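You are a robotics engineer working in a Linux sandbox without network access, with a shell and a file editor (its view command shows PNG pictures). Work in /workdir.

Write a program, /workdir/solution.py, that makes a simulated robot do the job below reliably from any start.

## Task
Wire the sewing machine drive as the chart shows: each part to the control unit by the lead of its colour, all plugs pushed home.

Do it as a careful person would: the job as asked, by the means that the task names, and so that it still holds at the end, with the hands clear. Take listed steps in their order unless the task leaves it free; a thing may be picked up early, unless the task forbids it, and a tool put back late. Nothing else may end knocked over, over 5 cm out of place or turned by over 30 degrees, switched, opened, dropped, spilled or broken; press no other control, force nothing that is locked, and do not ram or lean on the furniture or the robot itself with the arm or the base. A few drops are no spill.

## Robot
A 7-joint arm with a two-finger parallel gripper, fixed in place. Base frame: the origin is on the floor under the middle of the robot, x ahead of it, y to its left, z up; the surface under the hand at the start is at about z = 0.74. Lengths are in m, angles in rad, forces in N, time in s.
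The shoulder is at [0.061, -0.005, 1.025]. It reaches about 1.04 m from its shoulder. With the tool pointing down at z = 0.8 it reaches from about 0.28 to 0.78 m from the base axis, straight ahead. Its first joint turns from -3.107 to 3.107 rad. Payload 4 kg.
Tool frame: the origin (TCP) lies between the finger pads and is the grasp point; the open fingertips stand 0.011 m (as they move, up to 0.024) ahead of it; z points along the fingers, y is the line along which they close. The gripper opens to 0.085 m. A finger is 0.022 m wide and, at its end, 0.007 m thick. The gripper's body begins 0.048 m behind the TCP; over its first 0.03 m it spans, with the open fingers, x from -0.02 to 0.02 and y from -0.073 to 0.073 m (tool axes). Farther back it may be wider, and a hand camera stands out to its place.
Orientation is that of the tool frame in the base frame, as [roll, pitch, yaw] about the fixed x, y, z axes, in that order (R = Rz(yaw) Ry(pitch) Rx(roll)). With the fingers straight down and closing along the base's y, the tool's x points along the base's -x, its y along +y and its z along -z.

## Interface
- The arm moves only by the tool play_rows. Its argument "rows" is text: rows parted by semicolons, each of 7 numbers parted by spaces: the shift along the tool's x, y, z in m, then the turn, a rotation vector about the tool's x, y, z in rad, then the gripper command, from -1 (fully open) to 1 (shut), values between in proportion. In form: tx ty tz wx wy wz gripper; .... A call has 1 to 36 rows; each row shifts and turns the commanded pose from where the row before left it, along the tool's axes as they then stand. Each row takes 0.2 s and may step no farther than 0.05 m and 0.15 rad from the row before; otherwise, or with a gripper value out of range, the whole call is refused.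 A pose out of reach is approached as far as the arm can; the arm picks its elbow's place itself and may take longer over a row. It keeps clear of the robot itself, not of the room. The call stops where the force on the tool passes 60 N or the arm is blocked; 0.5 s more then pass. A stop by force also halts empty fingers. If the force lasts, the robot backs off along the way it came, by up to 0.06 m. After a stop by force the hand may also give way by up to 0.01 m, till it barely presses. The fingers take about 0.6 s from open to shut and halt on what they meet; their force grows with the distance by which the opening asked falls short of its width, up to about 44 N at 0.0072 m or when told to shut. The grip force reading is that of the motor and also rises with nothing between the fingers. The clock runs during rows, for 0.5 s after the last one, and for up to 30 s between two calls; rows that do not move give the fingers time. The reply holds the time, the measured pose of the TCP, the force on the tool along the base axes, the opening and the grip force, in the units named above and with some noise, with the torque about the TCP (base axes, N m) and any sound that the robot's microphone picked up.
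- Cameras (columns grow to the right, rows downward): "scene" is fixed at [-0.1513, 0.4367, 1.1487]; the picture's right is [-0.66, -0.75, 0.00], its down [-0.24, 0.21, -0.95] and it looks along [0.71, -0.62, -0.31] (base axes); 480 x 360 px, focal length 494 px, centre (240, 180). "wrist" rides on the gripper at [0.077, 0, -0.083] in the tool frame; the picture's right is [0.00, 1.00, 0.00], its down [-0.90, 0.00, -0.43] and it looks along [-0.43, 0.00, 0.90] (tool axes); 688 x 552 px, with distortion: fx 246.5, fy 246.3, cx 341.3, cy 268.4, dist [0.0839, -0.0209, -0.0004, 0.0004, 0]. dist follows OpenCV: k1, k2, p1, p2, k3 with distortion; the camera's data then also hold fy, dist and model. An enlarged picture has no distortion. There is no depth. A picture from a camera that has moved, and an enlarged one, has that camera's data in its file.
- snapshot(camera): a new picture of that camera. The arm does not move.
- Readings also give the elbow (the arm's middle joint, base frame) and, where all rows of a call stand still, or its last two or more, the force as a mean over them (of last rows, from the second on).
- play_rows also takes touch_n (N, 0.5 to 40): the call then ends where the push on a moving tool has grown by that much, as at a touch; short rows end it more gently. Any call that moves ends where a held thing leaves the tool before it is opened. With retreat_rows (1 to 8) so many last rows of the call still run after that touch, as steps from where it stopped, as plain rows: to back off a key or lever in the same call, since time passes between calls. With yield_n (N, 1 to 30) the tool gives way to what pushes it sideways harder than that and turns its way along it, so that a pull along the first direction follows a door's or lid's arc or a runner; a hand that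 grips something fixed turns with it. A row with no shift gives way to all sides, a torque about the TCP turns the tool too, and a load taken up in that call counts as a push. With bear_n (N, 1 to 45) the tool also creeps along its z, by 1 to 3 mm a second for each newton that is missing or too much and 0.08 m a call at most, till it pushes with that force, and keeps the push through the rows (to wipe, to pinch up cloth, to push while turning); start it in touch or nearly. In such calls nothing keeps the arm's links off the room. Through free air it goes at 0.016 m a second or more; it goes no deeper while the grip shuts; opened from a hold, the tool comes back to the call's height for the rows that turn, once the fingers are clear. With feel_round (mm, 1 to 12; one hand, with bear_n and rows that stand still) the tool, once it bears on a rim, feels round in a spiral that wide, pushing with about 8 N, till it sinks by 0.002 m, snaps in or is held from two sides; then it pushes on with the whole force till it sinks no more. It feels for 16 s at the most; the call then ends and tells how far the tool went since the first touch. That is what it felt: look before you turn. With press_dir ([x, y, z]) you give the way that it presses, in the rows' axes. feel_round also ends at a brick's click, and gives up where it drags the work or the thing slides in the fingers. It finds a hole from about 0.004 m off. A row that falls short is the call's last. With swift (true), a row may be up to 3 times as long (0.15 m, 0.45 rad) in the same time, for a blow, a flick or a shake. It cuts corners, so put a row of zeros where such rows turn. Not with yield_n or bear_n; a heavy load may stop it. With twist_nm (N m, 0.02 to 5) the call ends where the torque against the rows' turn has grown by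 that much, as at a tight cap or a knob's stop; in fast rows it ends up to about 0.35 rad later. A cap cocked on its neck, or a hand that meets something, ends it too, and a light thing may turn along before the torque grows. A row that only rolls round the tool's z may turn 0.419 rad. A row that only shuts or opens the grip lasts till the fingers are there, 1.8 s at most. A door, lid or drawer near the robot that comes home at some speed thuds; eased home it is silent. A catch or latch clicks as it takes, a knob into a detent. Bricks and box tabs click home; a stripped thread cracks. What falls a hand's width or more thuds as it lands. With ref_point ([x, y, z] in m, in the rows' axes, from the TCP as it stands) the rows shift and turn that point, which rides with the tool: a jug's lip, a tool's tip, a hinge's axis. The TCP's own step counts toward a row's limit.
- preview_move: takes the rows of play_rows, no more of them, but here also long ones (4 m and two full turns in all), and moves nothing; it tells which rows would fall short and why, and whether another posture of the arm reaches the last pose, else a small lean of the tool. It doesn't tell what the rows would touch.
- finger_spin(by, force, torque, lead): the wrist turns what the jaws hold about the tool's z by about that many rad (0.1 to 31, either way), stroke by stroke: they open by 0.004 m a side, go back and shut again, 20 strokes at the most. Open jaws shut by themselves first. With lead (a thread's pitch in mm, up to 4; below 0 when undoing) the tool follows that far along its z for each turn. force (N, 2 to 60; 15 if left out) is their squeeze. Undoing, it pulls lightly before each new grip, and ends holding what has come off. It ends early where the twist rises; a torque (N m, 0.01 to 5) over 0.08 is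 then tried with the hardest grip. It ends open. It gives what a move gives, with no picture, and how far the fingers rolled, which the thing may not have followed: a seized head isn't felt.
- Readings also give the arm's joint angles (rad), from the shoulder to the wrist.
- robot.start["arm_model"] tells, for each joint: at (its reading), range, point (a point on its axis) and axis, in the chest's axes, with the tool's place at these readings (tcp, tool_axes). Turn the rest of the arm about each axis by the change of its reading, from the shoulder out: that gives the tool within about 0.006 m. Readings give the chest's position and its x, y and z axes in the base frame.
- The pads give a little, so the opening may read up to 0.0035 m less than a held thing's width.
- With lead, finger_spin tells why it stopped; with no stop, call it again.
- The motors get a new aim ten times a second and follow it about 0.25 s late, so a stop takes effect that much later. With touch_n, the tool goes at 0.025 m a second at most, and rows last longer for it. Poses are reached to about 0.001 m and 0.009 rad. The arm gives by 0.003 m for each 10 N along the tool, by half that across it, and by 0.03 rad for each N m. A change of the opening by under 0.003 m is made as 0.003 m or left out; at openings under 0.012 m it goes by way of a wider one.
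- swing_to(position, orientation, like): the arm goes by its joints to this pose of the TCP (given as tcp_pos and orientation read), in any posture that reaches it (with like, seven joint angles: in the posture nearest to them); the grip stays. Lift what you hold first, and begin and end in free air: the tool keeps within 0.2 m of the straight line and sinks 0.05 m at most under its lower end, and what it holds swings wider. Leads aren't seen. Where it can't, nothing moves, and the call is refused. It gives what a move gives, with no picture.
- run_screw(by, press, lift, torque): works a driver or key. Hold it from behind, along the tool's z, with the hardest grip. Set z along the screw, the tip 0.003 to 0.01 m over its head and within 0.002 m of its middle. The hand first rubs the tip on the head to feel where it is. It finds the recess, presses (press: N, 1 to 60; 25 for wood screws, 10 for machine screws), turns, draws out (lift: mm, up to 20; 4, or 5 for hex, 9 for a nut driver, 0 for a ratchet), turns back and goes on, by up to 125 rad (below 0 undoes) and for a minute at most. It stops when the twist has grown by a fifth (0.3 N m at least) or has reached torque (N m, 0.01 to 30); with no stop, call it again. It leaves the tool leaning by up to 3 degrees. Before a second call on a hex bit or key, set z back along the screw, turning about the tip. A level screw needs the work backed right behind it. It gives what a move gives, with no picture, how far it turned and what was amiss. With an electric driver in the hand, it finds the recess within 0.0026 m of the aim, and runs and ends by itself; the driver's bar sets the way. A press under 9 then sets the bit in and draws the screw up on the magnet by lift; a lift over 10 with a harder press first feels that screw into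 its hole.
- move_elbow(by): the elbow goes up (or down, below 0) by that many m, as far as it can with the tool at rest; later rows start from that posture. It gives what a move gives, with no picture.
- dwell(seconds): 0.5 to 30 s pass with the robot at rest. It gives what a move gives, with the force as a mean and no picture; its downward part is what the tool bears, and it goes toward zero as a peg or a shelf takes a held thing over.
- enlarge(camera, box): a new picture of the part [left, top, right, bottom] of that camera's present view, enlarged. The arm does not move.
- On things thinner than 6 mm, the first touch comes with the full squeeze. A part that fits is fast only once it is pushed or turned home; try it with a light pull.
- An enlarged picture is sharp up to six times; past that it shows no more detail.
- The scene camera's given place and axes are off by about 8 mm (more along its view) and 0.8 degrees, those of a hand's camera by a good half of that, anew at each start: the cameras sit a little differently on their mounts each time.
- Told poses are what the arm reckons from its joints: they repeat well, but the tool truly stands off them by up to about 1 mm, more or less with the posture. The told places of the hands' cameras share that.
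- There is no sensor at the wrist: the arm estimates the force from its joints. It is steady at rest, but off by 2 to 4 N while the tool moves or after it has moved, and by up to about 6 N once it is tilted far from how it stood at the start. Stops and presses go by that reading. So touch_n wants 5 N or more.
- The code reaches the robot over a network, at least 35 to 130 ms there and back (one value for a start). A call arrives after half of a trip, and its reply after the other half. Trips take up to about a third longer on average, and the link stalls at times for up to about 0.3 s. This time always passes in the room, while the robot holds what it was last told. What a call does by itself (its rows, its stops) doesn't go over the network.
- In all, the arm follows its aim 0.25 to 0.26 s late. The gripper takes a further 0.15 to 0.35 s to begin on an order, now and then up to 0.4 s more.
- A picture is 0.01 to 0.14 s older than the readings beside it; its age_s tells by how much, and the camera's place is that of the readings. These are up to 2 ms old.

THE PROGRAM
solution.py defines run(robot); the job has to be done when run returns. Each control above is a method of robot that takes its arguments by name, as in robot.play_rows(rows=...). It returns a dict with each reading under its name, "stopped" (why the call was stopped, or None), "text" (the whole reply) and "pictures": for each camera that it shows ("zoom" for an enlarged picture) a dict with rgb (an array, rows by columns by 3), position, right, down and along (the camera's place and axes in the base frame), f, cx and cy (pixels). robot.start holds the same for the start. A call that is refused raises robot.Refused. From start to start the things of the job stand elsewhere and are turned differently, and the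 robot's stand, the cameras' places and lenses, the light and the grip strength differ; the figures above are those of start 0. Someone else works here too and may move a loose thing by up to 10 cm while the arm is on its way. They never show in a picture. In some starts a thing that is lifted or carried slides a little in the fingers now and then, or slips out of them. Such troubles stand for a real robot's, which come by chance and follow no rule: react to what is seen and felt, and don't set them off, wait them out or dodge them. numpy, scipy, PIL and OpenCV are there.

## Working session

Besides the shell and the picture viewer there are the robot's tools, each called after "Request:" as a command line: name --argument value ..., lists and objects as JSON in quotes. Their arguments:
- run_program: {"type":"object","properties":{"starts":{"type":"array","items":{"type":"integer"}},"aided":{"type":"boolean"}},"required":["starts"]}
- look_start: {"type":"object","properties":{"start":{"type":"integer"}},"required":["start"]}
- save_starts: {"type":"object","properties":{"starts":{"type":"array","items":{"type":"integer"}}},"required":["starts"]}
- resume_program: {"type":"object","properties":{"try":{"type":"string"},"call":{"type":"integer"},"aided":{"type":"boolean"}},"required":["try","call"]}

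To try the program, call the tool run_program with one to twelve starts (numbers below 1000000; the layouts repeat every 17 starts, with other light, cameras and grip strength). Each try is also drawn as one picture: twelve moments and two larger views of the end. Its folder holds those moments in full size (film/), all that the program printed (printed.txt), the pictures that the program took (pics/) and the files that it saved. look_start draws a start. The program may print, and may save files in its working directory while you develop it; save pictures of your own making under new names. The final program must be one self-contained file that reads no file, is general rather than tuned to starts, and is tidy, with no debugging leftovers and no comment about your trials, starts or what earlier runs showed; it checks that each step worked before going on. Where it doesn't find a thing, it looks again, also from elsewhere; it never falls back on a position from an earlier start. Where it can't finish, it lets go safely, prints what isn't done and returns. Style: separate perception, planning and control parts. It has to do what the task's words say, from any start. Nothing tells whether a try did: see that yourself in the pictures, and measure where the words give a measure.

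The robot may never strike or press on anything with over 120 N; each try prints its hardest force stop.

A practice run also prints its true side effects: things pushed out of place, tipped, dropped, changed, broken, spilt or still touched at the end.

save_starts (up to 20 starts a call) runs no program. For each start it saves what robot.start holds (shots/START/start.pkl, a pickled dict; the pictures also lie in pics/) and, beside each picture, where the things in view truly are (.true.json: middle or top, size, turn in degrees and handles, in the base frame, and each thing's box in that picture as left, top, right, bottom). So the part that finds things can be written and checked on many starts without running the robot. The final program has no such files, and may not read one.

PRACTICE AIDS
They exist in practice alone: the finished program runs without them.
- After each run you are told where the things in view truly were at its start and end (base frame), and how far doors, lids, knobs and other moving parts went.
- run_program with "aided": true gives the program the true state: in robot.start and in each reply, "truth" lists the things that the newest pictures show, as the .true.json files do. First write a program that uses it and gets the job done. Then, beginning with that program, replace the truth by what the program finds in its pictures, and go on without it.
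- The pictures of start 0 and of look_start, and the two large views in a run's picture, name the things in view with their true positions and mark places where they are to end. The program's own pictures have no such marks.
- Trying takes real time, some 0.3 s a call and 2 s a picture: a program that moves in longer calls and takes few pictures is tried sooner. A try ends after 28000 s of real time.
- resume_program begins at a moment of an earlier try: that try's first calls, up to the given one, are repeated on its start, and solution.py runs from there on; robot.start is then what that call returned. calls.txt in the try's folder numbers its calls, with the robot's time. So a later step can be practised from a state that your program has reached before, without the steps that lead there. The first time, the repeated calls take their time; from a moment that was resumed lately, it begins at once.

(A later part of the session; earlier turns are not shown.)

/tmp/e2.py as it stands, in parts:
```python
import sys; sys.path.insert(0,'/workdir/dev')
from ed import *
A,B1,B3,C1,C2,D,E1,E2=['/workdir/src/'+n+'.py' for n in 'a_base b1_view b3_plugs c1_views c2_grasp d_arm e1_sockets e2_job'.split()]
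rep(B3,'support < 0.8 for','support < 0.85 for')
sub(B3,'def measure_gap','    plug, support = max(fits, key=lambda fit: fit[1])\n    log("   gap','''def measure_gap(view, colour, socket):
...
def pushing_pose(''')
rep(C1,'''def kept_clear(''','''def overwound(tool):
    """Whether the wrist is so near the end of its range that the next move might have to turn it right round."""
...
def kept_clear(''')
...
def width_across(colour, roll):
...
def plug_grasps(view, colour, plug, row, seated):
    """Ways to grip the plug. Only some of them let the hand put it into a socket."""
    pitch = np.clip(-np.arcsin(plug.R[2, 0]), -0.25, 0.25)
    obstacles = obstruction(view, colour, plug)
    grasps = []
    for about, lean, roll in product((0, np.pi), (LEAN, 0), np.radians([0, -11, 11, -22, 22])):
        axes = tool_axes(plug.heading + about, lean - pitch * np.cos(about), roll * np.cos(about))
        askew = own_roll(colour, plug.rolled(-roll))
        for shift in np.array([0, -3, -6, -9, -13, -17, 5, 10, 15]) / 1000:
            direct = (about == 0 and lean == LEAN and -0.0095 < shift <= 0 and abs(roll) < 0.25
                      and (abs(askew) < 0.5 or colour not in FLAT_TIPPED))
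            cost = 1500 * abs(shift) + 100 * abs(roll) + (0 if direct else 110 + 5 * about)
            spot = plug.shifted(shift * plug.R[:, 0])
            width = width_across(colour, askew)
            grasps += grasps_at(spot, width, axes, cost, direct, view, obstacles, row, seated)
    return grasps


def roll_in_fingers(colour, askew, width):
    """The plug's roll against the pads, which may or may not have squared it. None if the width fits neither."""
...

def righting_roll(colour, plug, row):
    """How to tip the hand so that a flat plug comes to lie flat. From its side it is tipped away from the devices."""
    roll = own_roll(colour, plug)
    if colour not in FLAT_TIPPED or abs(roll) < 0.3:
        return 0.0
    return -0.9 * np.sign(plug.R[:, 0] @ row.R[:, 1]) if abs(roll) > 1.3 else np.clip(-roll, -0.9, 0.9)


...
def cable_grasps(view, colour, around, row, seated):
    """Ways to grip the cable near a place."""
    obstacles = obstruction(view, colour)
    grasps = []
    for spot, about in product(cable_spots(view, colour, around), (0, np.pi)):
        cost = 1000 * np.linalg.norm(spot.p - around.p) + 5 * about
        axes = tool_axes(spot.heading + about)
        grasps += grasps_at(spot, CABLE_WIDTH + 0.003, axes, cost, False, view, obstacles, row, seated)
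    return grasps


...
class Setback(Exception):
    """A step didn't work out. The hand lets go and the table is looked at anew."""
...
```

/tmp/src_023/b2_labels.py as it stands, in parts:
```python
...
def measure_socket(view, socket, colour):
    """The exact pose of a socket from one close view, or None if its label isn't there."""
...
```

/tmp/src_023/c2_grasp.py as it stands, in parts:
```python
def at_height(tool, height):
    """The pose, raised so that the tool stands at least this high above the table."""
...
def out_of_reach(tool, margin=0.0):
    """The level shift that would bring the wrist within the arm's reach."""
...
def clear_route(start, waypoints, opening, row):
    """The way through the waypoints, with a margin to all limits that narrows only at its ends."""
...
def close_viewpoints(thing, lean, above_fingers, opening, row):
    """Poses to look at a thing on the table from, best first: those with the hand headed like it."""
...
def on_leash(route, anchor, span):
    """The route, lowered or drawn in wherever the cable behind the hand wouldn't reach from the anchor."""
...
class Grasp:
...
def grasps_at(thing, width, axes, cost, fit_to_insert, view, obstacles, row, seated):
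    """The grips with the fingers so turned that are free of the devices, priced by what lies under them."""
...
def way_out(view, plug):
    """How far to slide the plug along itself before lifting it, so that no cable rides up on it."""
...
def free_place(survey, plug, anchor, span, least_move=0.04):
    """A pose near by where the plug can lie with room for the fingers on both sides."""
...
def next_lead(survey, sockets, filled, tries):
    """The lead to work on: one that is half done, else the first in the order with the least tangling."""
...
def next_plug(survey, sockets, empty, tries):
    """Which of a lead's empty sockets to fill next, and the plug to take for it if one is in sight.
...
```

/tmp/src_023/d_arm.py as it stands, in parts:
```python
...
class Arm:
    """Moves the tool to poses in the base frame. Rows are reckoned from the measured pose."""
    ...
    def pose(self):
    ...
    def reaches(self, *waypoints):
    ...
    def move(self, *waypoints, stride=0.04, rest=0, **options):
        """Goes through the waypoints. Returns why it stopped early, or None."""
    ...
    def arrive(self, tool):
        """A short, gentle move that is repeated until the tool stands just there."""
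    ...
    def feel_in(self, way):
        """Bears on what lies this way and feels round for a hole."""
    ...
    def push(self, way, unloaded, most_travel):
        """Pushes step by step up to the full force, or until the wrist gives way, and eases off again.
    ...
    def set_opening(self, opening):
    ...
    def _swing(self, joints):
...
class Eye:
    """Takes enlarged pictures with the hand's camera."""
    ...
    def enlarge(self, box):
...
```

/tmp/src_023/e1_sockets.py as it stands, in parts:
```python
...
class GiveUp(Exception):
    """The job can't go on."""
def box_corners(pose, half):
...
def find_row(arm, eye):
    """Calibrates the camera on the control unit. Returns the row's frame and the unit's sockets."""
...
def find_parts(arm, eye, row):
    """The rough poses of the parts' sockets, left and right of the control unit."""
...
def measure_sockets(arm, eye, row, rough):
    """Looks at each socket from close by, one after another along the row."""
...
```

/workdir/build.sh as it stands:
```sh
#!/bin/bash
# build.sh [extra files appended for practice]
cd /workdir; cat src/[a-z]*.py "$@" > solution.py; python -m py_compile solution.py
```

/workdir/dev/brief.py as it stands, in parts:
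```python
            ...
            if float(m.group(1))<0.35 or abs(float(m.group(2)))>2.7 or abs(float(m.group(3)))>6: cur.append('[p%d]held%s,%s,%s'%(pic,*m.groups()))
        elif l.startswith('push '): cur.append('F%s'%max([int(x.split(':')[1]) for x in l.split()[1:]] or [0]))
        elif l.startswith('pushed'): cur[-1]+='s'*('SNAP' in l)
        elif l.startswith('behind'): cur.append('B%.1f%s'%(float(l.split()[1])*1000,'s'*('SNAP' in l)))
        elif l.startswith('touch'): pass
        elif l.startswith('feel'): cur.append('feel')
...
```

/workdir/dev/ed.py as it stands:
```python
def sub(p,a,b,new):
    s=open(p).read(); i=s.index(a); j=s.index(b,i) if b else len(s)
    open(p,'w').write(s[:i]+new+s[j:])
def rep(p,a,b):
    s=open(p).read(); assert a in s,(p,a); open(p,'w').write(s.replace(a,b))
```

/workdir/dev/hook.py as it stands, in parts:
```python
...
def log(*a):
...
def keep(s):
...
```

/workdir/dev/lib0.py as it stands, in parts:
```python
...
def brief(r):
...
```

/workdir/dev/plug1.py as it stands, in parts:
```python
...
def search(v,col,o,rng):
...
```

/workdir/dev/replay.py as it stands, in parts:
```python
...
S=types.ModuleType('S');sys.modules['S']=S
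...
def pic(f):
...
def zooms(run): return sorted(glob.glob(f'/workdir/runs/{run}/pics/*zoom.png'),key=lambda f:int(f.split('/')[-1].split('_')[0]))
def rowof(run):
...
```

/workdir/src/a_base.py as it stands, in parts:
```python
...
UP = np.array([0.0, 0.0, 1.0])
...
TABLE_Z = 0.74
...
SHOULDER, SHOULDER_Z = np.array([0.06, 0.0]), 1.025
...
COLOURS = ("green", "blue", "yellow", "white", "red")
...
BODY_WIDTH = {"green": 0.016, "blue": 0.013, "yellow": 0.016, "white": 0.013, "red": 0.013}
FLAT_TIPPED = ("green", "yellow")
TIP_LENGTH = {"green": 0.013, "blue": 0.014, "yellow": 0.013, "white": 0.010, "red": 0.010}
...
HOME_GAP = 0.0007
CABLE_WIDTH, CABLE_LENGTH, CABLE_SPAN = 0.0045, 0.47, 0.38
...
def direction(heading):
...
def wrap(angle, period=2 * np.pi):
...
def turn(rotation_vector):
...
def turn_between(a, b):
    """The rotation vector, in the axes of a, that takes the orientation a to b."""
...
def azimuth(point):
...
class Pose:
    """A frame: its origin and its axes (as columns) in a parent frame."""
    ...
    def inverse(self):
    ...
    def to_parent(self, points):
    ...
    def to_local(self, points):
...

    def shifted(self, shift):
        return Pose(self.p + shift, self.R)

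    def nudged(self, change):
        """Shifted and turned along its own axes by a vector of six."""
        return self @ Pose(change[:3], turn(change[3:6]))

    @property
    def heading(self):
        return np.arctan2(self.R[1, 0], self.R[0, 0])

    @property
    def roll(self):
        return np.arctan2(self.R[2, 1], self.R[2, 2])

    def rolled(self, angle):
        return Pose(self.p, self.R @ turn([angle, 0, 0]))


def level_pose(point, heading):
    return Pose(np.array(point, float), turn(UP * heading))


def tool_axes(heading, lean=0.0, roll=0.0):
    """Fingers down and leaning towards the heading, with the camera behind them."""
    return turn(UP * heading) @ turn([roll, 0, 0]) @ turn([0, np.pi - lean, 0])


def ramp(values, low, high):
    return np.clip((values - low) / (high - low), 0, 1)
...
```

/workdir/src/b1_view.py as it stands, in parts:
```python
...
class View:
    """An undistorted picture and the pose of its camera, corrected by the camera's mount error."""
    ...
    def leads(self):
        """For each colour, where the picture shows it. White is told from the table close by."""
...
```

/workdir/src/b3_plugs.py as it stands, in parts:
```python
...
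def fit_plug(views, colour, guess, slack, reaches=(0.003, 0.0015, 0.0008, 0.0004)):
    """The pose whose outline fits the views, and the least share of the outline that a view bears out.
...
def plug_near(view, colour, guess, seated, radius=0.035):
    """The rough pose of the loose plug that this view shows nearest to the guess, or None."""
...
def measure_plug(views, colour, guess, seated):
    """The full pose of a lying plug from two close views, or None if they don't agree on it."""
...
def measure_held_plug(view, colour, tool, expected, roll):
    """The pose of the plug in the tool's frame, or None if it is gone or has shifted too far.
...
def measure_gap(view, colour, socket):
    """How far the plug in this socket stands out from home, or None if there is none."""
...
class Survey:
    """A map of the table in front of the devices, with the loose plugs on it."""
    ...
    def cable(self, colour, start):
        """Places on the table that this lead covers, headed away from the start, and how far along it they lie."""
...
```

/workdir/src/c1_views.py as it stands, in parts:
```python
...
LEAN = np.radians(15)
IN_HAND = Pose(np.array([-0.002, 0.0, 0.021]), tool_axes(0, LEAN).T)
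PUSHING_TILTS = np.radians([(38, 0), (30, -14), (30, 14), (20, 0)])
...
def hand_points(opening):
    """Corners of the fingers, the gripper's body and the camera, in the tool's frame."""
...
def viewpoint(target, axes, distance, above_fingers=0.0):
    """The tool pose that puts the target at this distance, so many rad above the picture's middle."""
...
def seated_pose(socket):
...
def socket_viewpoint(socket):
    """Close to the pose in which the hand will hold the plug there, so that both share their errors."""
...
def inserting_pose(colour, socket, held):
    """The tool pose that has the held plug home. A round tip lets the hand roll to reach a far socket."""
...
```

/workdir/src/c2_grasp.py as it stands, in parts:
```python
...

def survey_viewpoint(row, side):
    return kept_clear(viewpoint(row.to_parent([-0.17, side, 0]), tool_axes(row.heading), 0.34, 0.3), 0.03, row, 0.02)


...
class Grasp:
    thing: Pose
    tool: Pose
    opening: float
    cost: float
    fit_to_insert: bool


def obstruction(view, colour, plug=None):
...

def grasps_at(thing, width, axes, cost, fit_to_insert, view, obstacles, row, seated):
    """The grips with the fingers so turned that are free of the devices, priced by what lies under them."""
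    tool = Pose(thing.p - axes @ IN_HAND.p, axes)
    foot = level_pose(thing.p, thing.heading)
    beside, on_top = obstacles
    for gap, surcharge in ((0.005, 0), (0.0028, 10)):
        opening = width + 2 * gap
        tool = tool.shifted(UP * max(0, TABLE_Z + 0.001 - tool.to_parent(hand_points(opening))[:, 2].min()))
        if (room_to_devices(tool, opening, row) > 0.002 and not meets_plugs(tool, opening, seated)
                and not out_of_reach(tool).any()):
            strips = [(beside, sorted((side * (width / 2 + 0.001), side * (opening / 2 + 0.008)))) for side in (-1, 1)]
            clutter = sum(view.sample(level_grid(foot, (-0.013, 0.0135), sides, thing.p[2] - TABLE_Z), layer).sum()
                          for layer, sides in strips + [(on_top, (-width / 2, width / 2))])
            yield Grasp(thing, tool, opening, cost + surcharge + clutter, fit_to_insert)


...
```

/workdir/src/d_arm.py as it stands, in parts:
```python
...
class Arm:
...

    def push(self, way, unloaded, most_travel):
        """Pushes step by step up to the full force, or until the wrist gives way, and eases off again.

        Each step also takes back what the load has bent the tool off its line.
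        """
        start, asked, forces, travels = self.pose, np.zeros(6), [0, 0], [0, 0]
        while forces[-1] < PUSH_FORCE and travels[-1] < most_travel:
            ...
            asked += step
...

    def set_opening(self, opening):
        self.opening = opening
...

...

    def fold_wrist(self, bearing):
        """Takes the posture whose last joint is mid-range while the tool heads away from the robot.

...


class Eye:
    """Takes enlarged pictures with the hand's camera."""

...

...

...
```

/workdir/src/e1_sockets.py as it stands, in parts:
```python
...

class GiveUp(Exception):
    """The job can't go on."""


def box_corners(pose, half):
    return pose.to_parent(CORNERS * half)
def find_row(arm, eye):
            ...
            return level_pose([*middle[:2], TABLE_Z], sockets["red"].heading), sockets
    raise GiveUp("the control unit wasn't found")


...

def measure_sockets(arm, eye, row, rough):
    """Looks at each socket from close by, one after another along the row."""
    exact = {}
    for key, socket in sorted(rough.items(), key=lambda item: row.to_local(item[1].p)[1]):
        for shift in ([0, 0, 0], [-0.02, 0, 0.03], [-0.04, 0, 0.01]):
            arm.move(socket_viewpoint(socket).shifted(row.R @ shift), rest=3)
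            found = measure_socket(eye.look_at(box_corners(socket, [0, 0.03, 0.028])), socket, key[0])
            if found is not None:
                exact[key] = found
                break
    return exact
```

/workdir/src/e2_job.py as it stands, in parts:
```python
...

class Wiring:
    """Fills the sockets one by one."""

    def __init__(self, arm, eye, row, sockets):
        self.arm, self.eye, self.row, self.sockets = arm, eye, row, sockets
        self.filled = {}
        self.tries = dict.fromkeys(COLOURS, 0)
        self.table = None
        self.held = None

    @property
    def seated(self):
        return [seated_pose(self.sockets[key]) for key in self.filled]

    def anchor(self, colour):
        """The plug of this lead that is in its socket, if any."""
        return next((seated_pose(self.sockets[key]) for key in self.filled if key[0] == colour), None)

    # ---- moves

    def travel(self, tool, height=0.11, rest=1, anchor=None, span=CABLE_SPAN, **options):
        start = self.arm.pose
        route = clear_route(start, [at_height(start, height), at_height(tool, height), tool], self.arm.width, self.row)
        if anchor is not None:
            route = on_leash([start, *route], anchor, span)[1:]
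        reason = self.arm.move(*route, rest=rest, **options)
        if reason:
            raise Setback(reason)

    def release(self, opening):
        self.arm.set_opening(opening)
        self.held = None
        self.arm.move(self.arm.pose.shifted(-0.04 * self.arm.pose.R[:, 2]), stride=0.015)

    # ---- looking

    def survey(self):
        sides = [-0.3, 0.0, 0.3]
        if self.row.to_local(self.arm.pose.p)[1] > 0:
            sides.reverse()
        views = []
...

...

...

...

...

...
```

```bash
cd /workdir && python - <<'E'
s=open('/tmp/e2.py').read()
head=s[:s.index("rep(B3,'support < 0.8")]
rest=s[s.index("rep(C1,'''def kept_clear("):].replace("rep(C1,","rep(C2,")
exec(head+rest)
E
cat > /tmp/e3.py <<'E'
import sys; sys.path.insert(0,'/workdir/dev')
from ed import *
A,B1,B3,C1,C2,D,E1,E2=['/workdir/src/'+n+'.py' for n in 'a_base b1_view b3_plugs c1_views c2_grasp d_arm e1_sockets e2_job'.split()]
sub(D,'    def push(self','    def set_opening','''    def push(self, way, unloaded, most_force, most_travel):
        """Pushes step by step up to the force, or until the wrist gives way, and eases off. Returns the last force.

        Each step also takes back what the load has bent the tool off its line. Once a snap is
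        heard, a little more force than it took is enough.
        """
        start, snaps, asked, forces, travels = self.pose, self.snaps, np.zeros(6), [0, 0], [0, 0]
        while forces[-1] < most_force and travels[-1] < most_travel and len(forces) < 24:
            stride = 0.004 if forces[-1] < 30 else 0.0028
            aim = start.p + (travels[-1] + stride) * way + 0.2 * stride * ramp(forces[-1], 10, 20) * UP
            step = np.append(aim - self.pose.p, 0.8 * self.pose.R @ turn_between(self.pose.R, start.R))
            asked += step
            if self.move(Pose(self.pose.p + step[:3], turn(step[3:]) @ self.pose.R), rest=2):
                return forces[-1]
            if self.snaps > snaps:
                most_force, snaps = min(most_force, max(forces) + 14), np.inf
            forces.append(-(self.force - unloaded) @ way)
            travels.append((self.pose.p - start.p) @ way)
            if forces[-1] > 15 and forces[-1] - forces[-3] < 2.5 and travels[-1] - travels[-3] < 0.0012:
                break
        log("       push", *["%.1f:%.0f" % (t * 1000, f) for t, f in zip(travels[2:], forces[2:])], "/", ((self.pose.p - start.p) * 1000).round(1)[2])
        self.move(Pose(self.pose.p + travels[-1] * way - asked[:3], turn(-asked[3:]) @ self.pose.R), stride=0.01, rest=1)
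        return forces[-1]

''')
sub(D,'    def fold_wrist','class Eye','''    @property
    def cramped(self):
        """Whether the wrist has turned over or the elbow has wandered, so that reach is lost."""
        joints = self.reading["joint angles"]
        return joints[5] > 0 or joints[2] < -1.35

    def take_posture(self, bearing):
        """Takes the posture whose last joint is mid-range while the tool heads away from the robot.

        The wrist is turned over while it is straight, high above the table.
        """
        self.move(Pose(np.append(self.pose.p[:2], max(self.pose.p[2], 1.05)), self.pose.R),
                  Pose(np.append(SHOULDER, 1.09) + 0.36 * direction(bearing), self.pose.R))
        joints = self.reading["joint angles"]
        posture = [-bearing - 0.48, 0.27, -1.14, 1.57, -2.9, -1.46, -0.26]
        if joints[5] > 0:
            self._swing([*joints[:5], 0.1, joints[6]])
            self._swing([*posture[:5], -0.1, posture[6]])
        self._swing(posture)


''')
rep(E1,'''class GiveUp(Exception):
    """The job can't go on."""


''','')
rep(E1,'raise GiveUp("the control','raise Setback("the control')
sub(E1,'def measure_sockets',None,'''def measure_sockets(arm, eye, row, rough):
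    """Looks at each socket from close by, one after another along the row."""
    exact = {}
    for key, socket in sorted(rough.items(), key=lambda item: row.to_local(item[1].p)[1]):
        for shift in ([0, 0, 0], [-0.02, 0, 0.03], [-0.04, 0, 0.01]):
            arm.move(socket_viewpoint(socket).shifted(row.R @ shift), rest=3)
            found = measure_socket(eye.look_at(box_corners(socket, [0, 0.03, 0.028])), socket, key[0])
            if found is not None:
                exact[key] = found
                break
    return exact


def find_sockets(arm, eye):
    """The row's frame and the sockets of all leads that have both, by colour and end."""
    row, unit = find_row(arm, eye)
    sockets = {}
    for _ in range(3):
        ends = {"unit": unit, "part": find_parts(arm, eye, row)}
        rough = {(colour, end): socket for end in ends for colour, socket in ends[end].items()}
        sockets |= measure_sockets(arm, eye, row, {key: rough[key] for key in rough if key not in sockets})
        if len(sockets) == 2 * len(COLOURS):
            break
    return row, {key: sockets[key] for key in sockets if all((key[0], end) in sockets for end in ends)}
''')
open(E2,'w').write('''

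class Wiring:
    """Fills the sockets one by one."""

    MOST_STEPS = 50

    def __init__(self, arm, eye, row, sockets):
        self.arm, self.eye, self.row, self.sockets = arm, eye, row, sockets
        self.filled = {}
        self.home = {}
        self.tries = dict.fromkeys(COLOURS, 0)
        self.failed_grips = []
        self.doubted = set()
        self.table = None
        self.held = None

    @property
    def seated(self):
        return [seated_pose(socket) for socket in self.filled.values()]

    def anchor(self, colour):
        """The plug of this lead that is in its socket, if any."""
        return next((seated_pose(socket) for key, socket in self.filled.items() if key[0] == colour), None)

    # ---- moves

    def travel(self, tool, height=0.11, rest=1, anchor=None, span=CABLE_SPAN, by_feel=False):
        """Goes up, across and down. A cable that is fast at the anchor isn't drawn taut."""
        start = self.arm.pose
        route = clear_route(start, [at_height(start, height), at_height(tool, height), tool], self.arm.width, self.row)
        if anchor is not None:
            route = on_leash([start, *route], anchor, span)[1:]
        guard = {"touch_n": 14} if by_feel or anchor is not None else {}
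        reason = self.arm.move(*route, rest=rest, **guard)
        if reason:
            raise Setback(reason)

    def release(self, opening):
        self.arm.set_opening(opening)
        self.held = None
        self.arm.move(self.arm.pose.shifted(-0.04 * self.arm.pose.R[:, 2]), stride=0.015)

    # ---- looking

    def survey(self):
        sides = [-0.3, 0.0, 0.3]
        if self.row.to_local(self.arm.pose.p)[1] > 0:
            sides.reverse()
        views = []
        for side in sides:
            self.travel(survey_viewpoint(self.row, side), 0.2)
            views.append(self.eye.enlarge([150, 0, 538, 311]))
        self.table = Survey(views, self.row, self.filled)
        log("survey t=%.0f" % self.arm.reading["clock"], *[c[0] + str([(*(self.row.to_local(p.p)[:2] * 1000).round().astype(int).tolist(), round(np.degrees(wrap(p.heading - self.row.heading)))) for p in v]).replace(" ", "") for c, v in self.table.plugs.items() if v], self.arm.reading["joint angles"])
        keep(self.table)

    def look_at(self, thing, lean, above_fingers, half):
        for tool in close_viewpoints(thing, lean, above_fingers, self.arm.width, self.row):
            if self.arm.reaches(at_height(tool, 0.11), tool):
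                self.travel(tool, rest=2)
                return self.eye.look_at(box_corners(thing, half))
        raise Setback("no place to look from")

    def look_at_plug(self, colour, plug):
        """The plug's full pose and a view of it from straight above."""
        above = self.look_at(plug, 0, 0.44, [0.05, 0.04, 0.005])
        found = plug_near(above, colour, plug, self.seated)
        if found is None:
            raise Setback("the plug is no longer where it was")
        plug = fit_plug([above], colour, found, [0.01, 0.01, 0.0005, 0.05, 0.05, 0.3])[0]
        plug = level_pose(plug.p, plug.heading)
        aslant = self.look_at(plug, LEAN, 0.05, [0.045, 0.035, 0.005])
        return measure_plug([above, aslant], colour, plug, self.seated), above

    def gap_at(self, key):
        plug = seated_pose(self.sockets[key])
        tool = viewpoint(plug.p, tool_axes(plug.heading, 0.15), 0.19, 0.05)
        self.travel(kept_clear(tool, self.arm.width, self.row, 0.008), 0.1, rest=2)
        return measure_gap(self.eye.look_at(box_corners(plug, [0.035, 0.025, 0.01])), key[0], self.sockets[key])

    def look_in_hand(self, colour, roll):
        """Brings what is known of the held plug up to date."""
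        view = self.eye.look_at(box_corners(self.arm.pose @ self.held, [0.028, 0.012, 0.008]))
        held = measure_held_plug(view, colour, self.arm.pose, self.held, roll)
        if held is None:
            raise Setback("the plug isn't in the fingers as it should be")
        self.held = held

    # ---- handling

    def choose(self, grasps, most_cost):
        """The best grip that the arm can reach, or None. One like a grip that has failed counts for less."""
        for cost, grasp in ranked(grasps, self.failed_grips)[:40]:
            if cost < most_cost and self.arm.reaches(at_height(grasp.tool, 0.09), grasp.tool):
                return grasp
        return None

    def grip(self, grasp, fits):
        """Comes down by feel and shuts the fingers, whose opening then has to fit."""
        arm = self.arm
        self.failed_grips.append(grasp.tool)
        arm.opening = grasp.opening
        self.travel(grasp.tool.shifted(-0.025 * grasp.tool.R[:, 2]), 0.09)
        arm.arrive(grasp.tool.shifted(-0.02 * grasp.tool.R[:, 2]))
        unloaded = arm.force
        if arm.move(grasp.tool, stride=0.005, rest=1, touch_n=8):
            arm.move(arm.pose.shifted(UP * (0.001 + 0.0003 * max(0, arm.force[2] - unloaded[2]))), rest=1)
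        log("   grasp cost %.0f direct %s open %.0f" % (grasp.cost, grasp.fit_to_insert, grasp.opening * 1000), "down", (arm.force - unloaded).round(), ((arm.pose.p - grasp.tool.p) * 1000).round(1))
        if arm.pose.p[2] > grasp.tool.p[2] + 0.0065:
            raise Setback("something is in the fingers' way")
        arm.set_opening(0.0)
        log("   width %.1f" % (arm.width * 1000))
        if not fits(arm.width):
            raise Setback(f"the fingers closed to {arm.width * 1000:.1f} mm")
        self.failed_grips.pop()

    def slide_out(self, view, plug):
        """Frees the gripped plug from a cable that lies across it."""
        slide = way_out(view, plug)
        if slide:
            log("   slide", slide)
            tool = self.arm.pose.shifted(slide * direction(plug.heading) + 0.004 * UP)
            self.arm.move(kept_clear(tool, self.arm.width, self.row, 0.002), stride=0.005, touch_n=8)

    def put_down(self, colour, height=0.09, span=CABLE_SPAN, least_move=0.04, roll=0.0):
        """Lays what the hand holds in a free place, tipped by the roll. If the cable snags, it is laid down there."""
        arm, anchor = self.arm, self.anchor(colour)
        place = free_place(self.table, arm.pose @ self.held, anchor, span - 0.05, least_move)
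        opening = arm.width + 0.008
        tool = kept_clear(off_table(place.rolled(roll) @ self.held.inverse(), opening), opening, self.row, 0.008)
        log("   put down at", (self.row.to_local(place.p) * 1000).round(), round(np.degrees(wrap(place.heading - self.row.heading))))
        try:
            self.travel(tool.shifted(UP * 0.025), height, anchor=anchor, span=span, by_feel=True)
        except Setback:
            below = Pose(np.append(arm.pose.p[:2], tool.p[2]), arm.pose.R)
            tool = kept_clear(off_table(below, opening), opening, self.row, 0.008)
        arm.move(tool, stride=0.005, touch_n=6)
        self.release(opening)

    def pull_out(self, colour, hold, span, move):
        """Draws a plug that can't be gripped into the open by its cable."""
        view = self.look_at(hold, 0, 0.44, [0.055, 0.055, 0.005])
        grasp = self.choose(cable_grasps(view, colour, hold, self.row, self.seated), 250)
        if grasp is None:
            raise Setback("no way to grip the cable")
        self.grip(grasp, lambda width: 0.001 < width < 0.007)
        self.held = self.arm.pose.inverse() @ grasp.thing
        self.put_down(colour, 0.05 + move, span, move)

    def carry(self, key):
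        """Takes the plug to its socket, high enough for the cable to pass over the other leads.

        If the cable runs under a wired lead, or snags, it is instead drawn along low.
        """
        colour, socket = key[0], self.sockets[key]
        anchor = self.anchor(colour)
        tool = inserting_pose(colour, socket, self.held).shifted(socket.R @ [-0.07, 0, 0.01])
        if not any(self.anchor(other) for other in self.table.over[colour]):
            try:
                return self.travel(tool, 0.2 if anchor is None else 0.3, rest=2, anchor=anchor)
            except Setback:
                self.arm.move(at_height(self.arm.pose.shifted(-0.06 * UP), 0.06))
        log("   low carry")
        return self.travel(tool, 0.12, rest=2, anchor=anchor, by_feel=True)

    def insert(self, key):
        """Puts the plug into its socket, feeling round if it meets the rim, and pushes it in."""
        arm, socket, tip = self.arm, self.sockets[key], TIP_LENGTH[key[0]]
        goal, way = inserting_pose(key[0], socket, self.held), socket.R[:, 0]

        def entered():
            return (arm.pose.p - goal.p) @ way > 0.003 - tip

        def report(name):
            log("     " + name, ((arm.pose.p - goal.p) @ socket.R * 1000).round(1), ((arm.force - unloaded) @ socket.R).round(), "SNAP" * (arm.snaps - snaps))

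        self.travel(goal.shifted(-(tip + 0.015) * way), 0, by_feel=True)
        reason = arm.arrive(goal.shifted(-(tip + 0.003) * way))
        if reason:
            raise Setback(reason)
        unloaded, snaps = arm.force, arm.snaps
        arm.move(goal.shifted(-0.002 * way), stride=0.002, rest=2, touch_n=8)
        report("touch")
        if not entered():
            arm.feel_in(way)
            report("feel")
        if not entered():
            self.doubted.add(key)
            arm.move(arm.pose.shifted(-0.035 * way), stride=0.01)
            raise Setback("the plug didn't find its socket")
        self.filled[key] = socket
        arm.push(way, unloaded, 37, (goal.p - arm.pose.p) @ way + 0.005)
        report("pushed")
        self.release(arm.width + 0.011)

    def push_from_behind(self, key, tool, gap):
        """Shuts the fingers on the cone, so that they bear on the back of the plug, and pushes. Returns the force."""
        arm, force = self.arm, 0.0
        arm.opening = 0.02
        self.travel(tool.shifted(-0.025 * tool.R[:, 2]), 0.1)
        if not arm.arrive(tool):
            unloaded, snaps = arm.force, arm.snaps
            arm.set_opening(0.0)
            if 0.005 < arm.width < 0.011:
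                force = arm.push(self.sockets[key].R[:, 0], unloaded, 48, gap + 0.008)
            log("     behind", arm.width, ((arm.pose.p - tool.p) @ self.sockets[key].R * 1000).round(1), ((arm.force - unloaded) @ self.sockets[key].R).round(), "SNAP" * (arm.snaps - snaps))
        self.release(0.02)
        return force

    # ---- the job

    def secure(self, key):
        """Looks whether the plug is home. If not, pushes with the hand leaning, where the wrist is stronger.

        A plug that droops seems to stand out a little, so more is allowed once it has borne the full force.
        """
        allowed = max(HOME_GAP, self.home.pop(key, 0) + 0.0004)
        gap = self.gap_at(key)
        for lean, roll in PUSHING_TILTS:
            if gap is None or gap < allowed:
                break
            tool = pushing_pose(self.sockets[key], gap, lean, roll)
            if not out_of_reach(tool).any() and self.arm.reaches(at_height(tool, 0.1), tool):
                allowed = 2 * HOME_GAP if self.push_from_behind(key, tool, gap) > 44 else allowed + 0.0002
                gap = self.gap_at(key)
        log("   RESULT", key, gap and round(gap * 1000, 1))
        if gap is None:
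            del self.filled[key]
            raise Setback("the plug isn't in its socket")
        if gap < allowed:
            self.home[key] = gap

    def fetch(self, colour, plug):
        """Moves the lead by its cable: behind a plug that can't be gripped, or near its hidden end."""
        turn_taken = self.tries[colour] % 4
        if plug is not None:
            hold, behind = cable_hold(self.table, colour, plug.p, 0.06 + 0.025 * turn_taken)
            self.pull_out(colour, level_pose(hold.p, hold.heading + np.pi), CABLE_SPAN - behind, min(behind, 0.15))
        else:
            anchor = self.anchor(colour)
            start = self.row.p if anchor is None else anchor.to_parent([-0.03, 0, 0])
            hold, length = cable_hold(self.table, colour, start, -0.04 * (1 + turn_taken))
            self.pull_out(colour, hold, min(CABLE_SPAN, length), np.clip(CABLE_LENGTH + 0.03 - length, 0.08, 0.22))

    def fill(self, key, rough):
        """Fills the socket, or at least brings its plug to where it can be taken."""
        arm, colour = self.arm, key[0]
        plug, view = self.look_at_plug(colour, rough) if rough else (None, None)
        grasp = plug and self.choose(plug_grasps(view, colour, plug, self.row, self.seated), 220)
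        if grasp is None:
            self.fetch(colour, rough)
        elif grasp.fit_to_insert:
            self.grip(grasp, lambda width: roll_in_fingers(colour, grasp.askew, width) is not None)
            self.held = squared(arm.pose.inverse() @ plug)
            roll = roll_in_fingers(colour, grasp.askew, arm.width)
            self.slide_out(view, plug)
            if roll and colour in FLAT_TIPPED:
                self.put_down(colour, roll=-roll)
                return
            self.carry(key)
            self.look_in_hand(colour, roll)
            self.insert(key)
            self.tries[colour] = 0
            self.secure(key)
        else:
            self.grip(grasp, lambda width: 0.003 < width < max(BODY_WIDTH[colour], width_across(colour, grasp.askew)) + 0.0015)
            self.held = arm.pose.inverse() @ level_pose(plug.p, plug.heading)
            self.slide_out(view, plug)
            self.put_down(colour, roll=righting_roll(colour, plug, self.row))

    def let_go(self, colour):
        """Puts down whatever the hand still holds and lifts it clear."""
        if self.held is not None and self.arm.width > 0.003:
            self.put_down(colour, least_move=0)
        else:
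            self.release(min(self.arm.width + 0.01, 0.03))

    def step(self):
        """Looks at the table and takes the next plug."""
        self.sockets |= measure_sockets(self.arm, self.eye, self.row, {key: self.sockets[key] for key in self.doubted})
        self.doubted.clear()
        self.survey()
        if self.arm.cramped:
            log("   POSTURE")
            self.arm.take_posture(azimuth(self.row.p))
        self.colour = next_lead(self.table, self.sockets, self.filled, self.tries)
        empty = [key for key in self.sockets if key[0] == self.colour and key not in self.filled]
        key, plug = next_plug(self.table, self.sockets, empty, self.tries[self.colour])
        log("STEP", key)
        self.tries[self.colour] += 1
        self.fill(key, plug)

    def run(self):
        """Works until a last look at all the plugs finds them home, or the steps are used up."""
        inspections = 0
        for _ in range(self.MOST_STEPS):
            try:
                if len(self.filled) < len(self.sockets):
                    self.step()
                    continue
                for key in sorted(self.filled, key=lambda key: self.row.to_local(self.sockets[key].p)[1]):
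                    self.secure(key)
                inspections += 1
                if len(self.home) == len(self.sockets) or inspections == 3:
                    break
            except (Setback, ValueError, IndexError, self.arm.robot.Refused) as setback:
                log("   SETBACK", setback, "" if isinstance(setback, Setback) else traceback.format_exc())
                self.let_go(self.colour)
                if "out of reach" in str(setback):
                    self.arm.take_posture(azimuth(self.row.p))
        with suppress(Setback):
            self.travel(survey_viewpoint(self.row, 0.0), 0.2)


def run(robot):
    arm = Arm(robot)
    eye = Eye(arm)
    home = {}
    try:
        arm.take_posture(0.2)
        row, sockets = find_sockets(arm, eye)
        pickle.dump((eye.mount,(row.p,row.R),{k:(v.p,v.R) for k,v in sockets.items()}),open('row.pkl','wb'))
        log("mount", eye.mount, len(sockets), "sockets")
        wiring = Wiring(arm, eye, row, sockets)
        home = wiring.home
        arm.set_opening(0.03)
        wiring.run()
        wiring.survey()
    except (Setback, robot.Refused) as trouble:
        print(f"Stopped: {trouble}")
    missing = [f"{colour} at the {end}" for colour in COLOURS for end in ("unit", "part") if (colour, end) not in home]
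    print("Not home: " + ", ".join(missing) if missing else "All ten plugs are home.")
''')
rep(E2,'''        self.table = None
''','''        self.table = None
        self.colour = None
''')
rep(C2,'''    cost: float
    fit_to_insert: bool
''','''    cost: float
    fit_to_insert: bool
    askew: float
''')
rep(C2,'def grasps_at(thing, width, axes, cost, fit_to_insert, view, obstacles, row, seated):','def grasps_at(thing, width, axes, cost, view, obstacles, row, seated, fit_to_insert=False, askew=0.0):')
rep(C2,'yield Grasp(thing, tool, opening, cost + surcharge + clutter, fit_to_insert)','yield Grasp(thing, tool, opening, cost + surcharge + clutter, fit_to_insert, askew)')
rep(C2,'grasps_at(spot, width, axes, cost, direct, view, obstacles, row, seated)','grasps_at(spot, width, axes, cost, view, obstacles, row, seated, direct, askew)')
rep(C2,'axes, cost, False, view, obstacles, row, seated)','axes, cost, view, obstacles, row, seated)')
rep(C2,'        tool = tool.shifted(UP * max(0, TABLE_Z + 0.001 - tool.to_parent(hand_points(opening))[:, 2].min()))\n','        tool = off_table(tool, opening)\n')
rep(C1,'def survey_viewpoint','''def off_table(tool, opening):
    """The pose, raised until the fingers clear the table."""
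    return tool.shifted(UP * max(0, TABLE_Z + 0.001 - tool.to_parent(hand_points(opening))[:, 2].min()))


def survey_viewpoint''')
rep(C2,'def righting_roll','''def squared(held):
    """A plug's pose in the tool's frame once the pads have centred it and lined it up, without its roll."""
    x, _, z = IN_HAND.R.T @ held.R[:, 0]
    return Pose(held.p * [1, 0, 1], IN_HAND.R @ turn([0, -np.arctan2(z, x), 0]))


def ranked(grasps, failed):
    """Cost and grip, cheapest first. A grip costs more for each like it that has failed."""
    def cost(grasp):
        return grasp.cost + 100 * sum(np.linalg.norm(grasp.tool.p - tool.p) < 0.005
                                      and np.linalg.norm(turn_between(grasp.tool.R, tool.R)) < 0.15 for tool in failed)

    return sorted(((cost(grasp), grasp) for grasp in grasps), key=lambda item: item[0])


def righting_roll''')
rep('/workdir/dev/brief.py',"        elif l.startswith('touch'): pass","        elif l.startswith(('touch','width')): pass")
rep('/workdir/dev/brief.py',"for x in l.split()[1:]] or","for x in l.split('/')[0].split()[1:]] or")
E
python /tmp/e3.py && ./build.sh dev/hook.py && cat > dev/t12.py <<'E'
from replay import *
import re,time
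out=[]
S.log=lambda *a:out.append(a)
def gaps(run):
    last=None;res=[];pend=[]
    for l in open(f'runs/{run}/log.txt'):
        m=re.search(r'\[pic (\d+)',l)
        if m: last=int(m.group(1))
        if l.startswith('   gap 0 '):
            m=re.match(r' +gap 0 ([\d.]+) \[ *(\S+)',l); pend.append((last,float(m.group(1)),-float(m.group(2))))
        m=re.search(r"(RESULT|INSPECT) \('(\w+)', '(\w+)'",l)
        if m:
            res+=[(i,(m.group(2),m.group(3))) for i in pend];pend=[]
    return res
if __name__=='__main__':
  for run in sys.argv[1:]:
    Z=zooms(run);m,row,so=rowof(run);res={};t=time.time()
    for (i,s0,g0),key in gaps(run):
        if key[0] in S.FLAT_TIPPED: continue
        v=S.View(pic(Z[i]),m);g=S.measure_gap(v,key[0],so[key])
        res.setdefault(key,[]).append('[%d] %.1f(%.2f)->%.1f(%s %s)'%(i,g0,s0,g*1000 if g is not None else -99,out[-1][0][-4:],out[-1][-1][5:]))
    print(run,time.time()-t)
    for k,v in res.items(): print('  ',*k,*v)
E
python dev/t12.py 023_start1 023_start2 023_start7
```

```text
023_start1
   yellow part [28] lab -0.1 gap 0.4 (0.57) [138] lab -0.2 gap 1.3 (0.62) [139] lab -0.1 gap 0.6 (0.59)
   yellow unit [39] lab -0.2 gap 0.8 (0.64) [40] lab -0.2 gap 0.3 (0.57) [142] lab -0.4 gap 1.1 (0.63) [143] lab -0.2 gap 0.2 (0.57)
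   green unit [47] lab -0.3 gap 0.0 (0.60) [145] lab -0.6 gap 0.1 (0.59)
   green part [63] lab 0.4 gap 0.8 (0.60) [64] lab 0.5 gap 0.7 (0.60) [147] lab -0.1 gap 0.4 (0.60)
   red part [71] lab -0.4 gap 0.0 (0.56) [137] lab 0.3 gap -0.0 (0.55)
   red unit [78] lab 0.0 gap 0.4 (0.60) [140] lab -0.0 gap 0.3 (0.61)
   white unit [85] lab 0.2 gap 0.6 (0.93) [141] lab 0.4 gap 0.5 (0.89)
   white part [110] lab 0.3 gap 0.4 (0.93) [136] lab 0.1 gap 0.4 (0.93)
   blue unit [128] lab 0.3 gap -0.0 (0.59) [144] lab 0.1 gap -0.0 (0.59)
   blue part [135] lab -0.2 gap 0.5 (0.59) [146] lab 0.1 gap 0.5 (0.59)
023_start2
   green unit [28] lab -0.3 gap 0.4 (0.61) [122] lab -0.2 gap 0.3 (0.62)
   green part [35] lab -0.4 gap 0.1 (0.60) [124] lab -0.2 gap 0.1 (0.59)
   red part [42] lab 0.1 gap 0.0 (0.60) [114] lab 0.3 gap 0.3 (0.61)
   red unit [49] lab -0.3 gap 0.4 (0.61) [116] lab -0.2 gap 0.3 (0.61)
   white part [68] lab -0.3 gap 0.1 (0.57) [110] lab 0.0 gap 0.8 (0.52) [111] lab 0.0 gap 1.4 (0.55) [112] lab 0.4 gap 1.4 (0.43) [113] lab -0.0 gap 1.3 (0.48)
   white unit [75] lab 0.0 gap 0.7 (0.92) [117] lab 0.2 gap 0.7 (0.89) [118] lab 0.3 gap 1.1 (0.89) [119] lab 0.2 gap 1.1 (0.93)
   blue unit [82] lab -0.1 gap 0.4 (0.60) [121] lab 0.3 gap 0.3 (0.60)
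   blue part [95] lab -0.2 gap 0.3 (0.60) [123] lab 0.1 gap 0.2 (0.60)
   yellow part [102] lab -0.4 gap 0.6 (0.62) [115] lab -0.2 gap 0.4 (0.62)
   yellow unit [109] lab 0.7 gap 0.5 (0.61) [120] lab 0.2 gap 0.4 (0.60)
023_start7
   green unit [30] lab -0.3 gap 0.3 (0.72) [130] lab -0.2 gap 0.4 (0.70)
   green part [42] lab -0.3 gap 0.7 (0.62) [132] lab -0.2 gap 0.7 (0.62)
   blue part [55] lab -0.3 gap 0.4 (0.62) [131] lab -0.1 gap 0.5 (0.61)
   blue unit [62] lab -0.1 gap 0.6 (0.61) [129] lab -0.4 gap 0.2 (0.62)
   red unit [75] lab -0.2 gap 0.5 (0.61) [126] lab -0.5 gap 0.5 (0.61)
   red part [88] lab 0.1 gap 0.4 (0.60) [122] lab -0.2 gap 0.4 (0.60)
   white unit [95] lab 0.3 gap 1.4 (0.95) [96] lab 0.1 gap 0.4 (0.95) [127] lab -0.6 gap 0.3 (0.86)
   white part [103] lab -0.5 gap 0.3 (0.95) [121] lab -0.3 gap 0.4 (0.87)
   yellow part [110] lab -0.0 gap 0.7 (0.61) [111] lab -0.2 gap 0.9 (0.62) [112] lab -0.1 gap 0.9 (0.63) [123] lab -0.9 gap 0.7 (0.69) [124] lab -0.5 gap 0.9 (0.67) [125] lab -0.2 gap 0.9 (0.62)
   yellow unit [119] lab -0.4 gap 0.8 (0.62) [120] lab -0.4 gap 0.7 (0.60) [128] lab -0.2 gap 0.7 (0.60)Traceback (most recent call last):
  File "/tmp/e3.py", line 431, in <module>
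    rep(C1,'def survey_viewpoint','''def off_table(tool, opening):
    ~~~^^^^^^^^^^^^^^^^^^^^^^^^^^^^^^^^^^^^^^^^^^^^^^^^^^^^^^^^^^^
        """The pose, raised until the fingers clear the table."""
        ^^^^^^^^^^^^^^^^^^^^^^^^^^^^^^^^^^^^^^^^^^^^^^^^^^^^^^^^^
    ...<2 lines>...
    
    
    def survey_viewpoint''')
    ^^^^^^^^^^^^^^^^^^^^^^^^
  File "/workdir/dev/ed.py", line 5, in rep
    s=open(p).read(); assert a in s,(p,a); open(p,'w').write(s.replace(a,b))
                             ^^^^^^
AssertionError: ('/workdir/src/c1_views.py', 'def survey_viewpoint')
```

```bash
cd /workdir && cat src/c2_grasp.py >> src/c1_views.py && git mv 2>/dev/null; rm src/c2_grasp.py; mv src/c1_views.py src/c_plan.py && python - <<'E'
s=open('/tmp/e3.py').read()
head=s[:s.index("sub(D,'    def push(self'")].replace('c1_views c2_grasp','c_plan c_plan')
exec(head+s[s.index("rep(C1,'def survey_viewpoint'"):])
E
./build.sh dev/hook.py; cat > dev/t12.py <<'E'
from replay import *
import re,time
out=[]
S.log=lambda *a:out.append(a)
def gaps(run):
    last=None;res=[];pend=[]
    for l in open(f'runs/{run}/log.txt'):
        m=re.search(r'\[pic (\d+)',l)
        if m: last=int(m.group(1))
        if l.startswith('   gap 0 '):
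            m=re.match(r' +gap 0 ([\d.]+) \[ *(\S+)',l); pend.append((last,float(m.group(1)),-float(m.group(2))))
        m=re.search(r"(RESULT|INSPECT) \('(\w+)', '(\w+)'",l)
        if m:
            res+=[(i,(m.group(2),m.group(3))) for i in pend];pend=[]
    return res
if __name__=='__main__':
  for run in sys.argv[1:]:
    Z=zooms(run);m,row,so=rowof(run);res={};t=time.time()
    for (i,s0,g0),key in gaps(run):
        if key[0] in S.FLAT_TIPPED: continue
        v=S.View(pic(Z[i]),m);g=S.measure_gap(v,key[0],so[key])
        res.setdefault(key,[]).append('%.1f(%.2f)>%.1f(%s %s)'%(g0,s0,g*1000 if g is not None else -99,out[-1][0][-4:],out[-1][-1][5:]))
    print(run,time.time()-t)
    for k,v in res.items(): print('  ',*k,*v)
E
python dev/t12.py 023_start2 023_start7; python -m pyflakes solution.py 2>&1 | head
```

```text
023_start2 6.749361038208008
   red part 0.0(0.60)>0.1(0.61 2) 0.3(0.61)>0.3(0.61 4)
   red unit 0.4(0.61)>0.4(0.61 2) 0.3(0.61)>0.3(0.61 3)
   white part 0.1(0.57)>-0.1(0.58 -8) 0.8(0.52)>0.8(0.53 -6) 1.4(0.55)>1.3(0.56 -8) 1.3(0.36)>1.4(0.57 -9) 1.3(0.48)>1.3(0.56 -10)
   white unit 0.7(0.92)>0.6(0.93 5) 0.7(0.89)>0.6(0.90 4) 1.1(0.89)>1.1(0.89 3) 1.1(0.93)>1.1(0.93 3)
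   blue unit 0.4(0.60)>0.4(0.62 0) 0.3(0.60)>0.3(0.60 -1)
   blue part 0.3(0.60)>0.4(0.61 -1) 0.2(0.60)>0.2(0.60 -1)
023_start7 4.8580803871154785
   blue part 0.4(0.62)>0.4(0.62 1) 0.5(0.61)>0.4(0.62 1)
   blue unit 0.6(0.61)>0.6(0.62 1) 0.2(0.62)>0.2(0.62 -0)
   red unit 0.5(0.61)>0.5(0.61 0) 0.5(0.61)>0.6(0.61 -1)
   red part 0.4(0.60)>0.4(0.61 0) 0.4(0.60)>0.3(0.61 0)
   white unit 1.4(0.95)>1.1(0.95 -4) 0.4(0.95)>0.1(0.95 -4) 0.3(0.86)>0.1(0.86 0)
   white part 0.3(0.95)>0.3(0.95 1) 0.4(0.87)>0.3(0.87 1)
python3.13: No module named pyflakes
```

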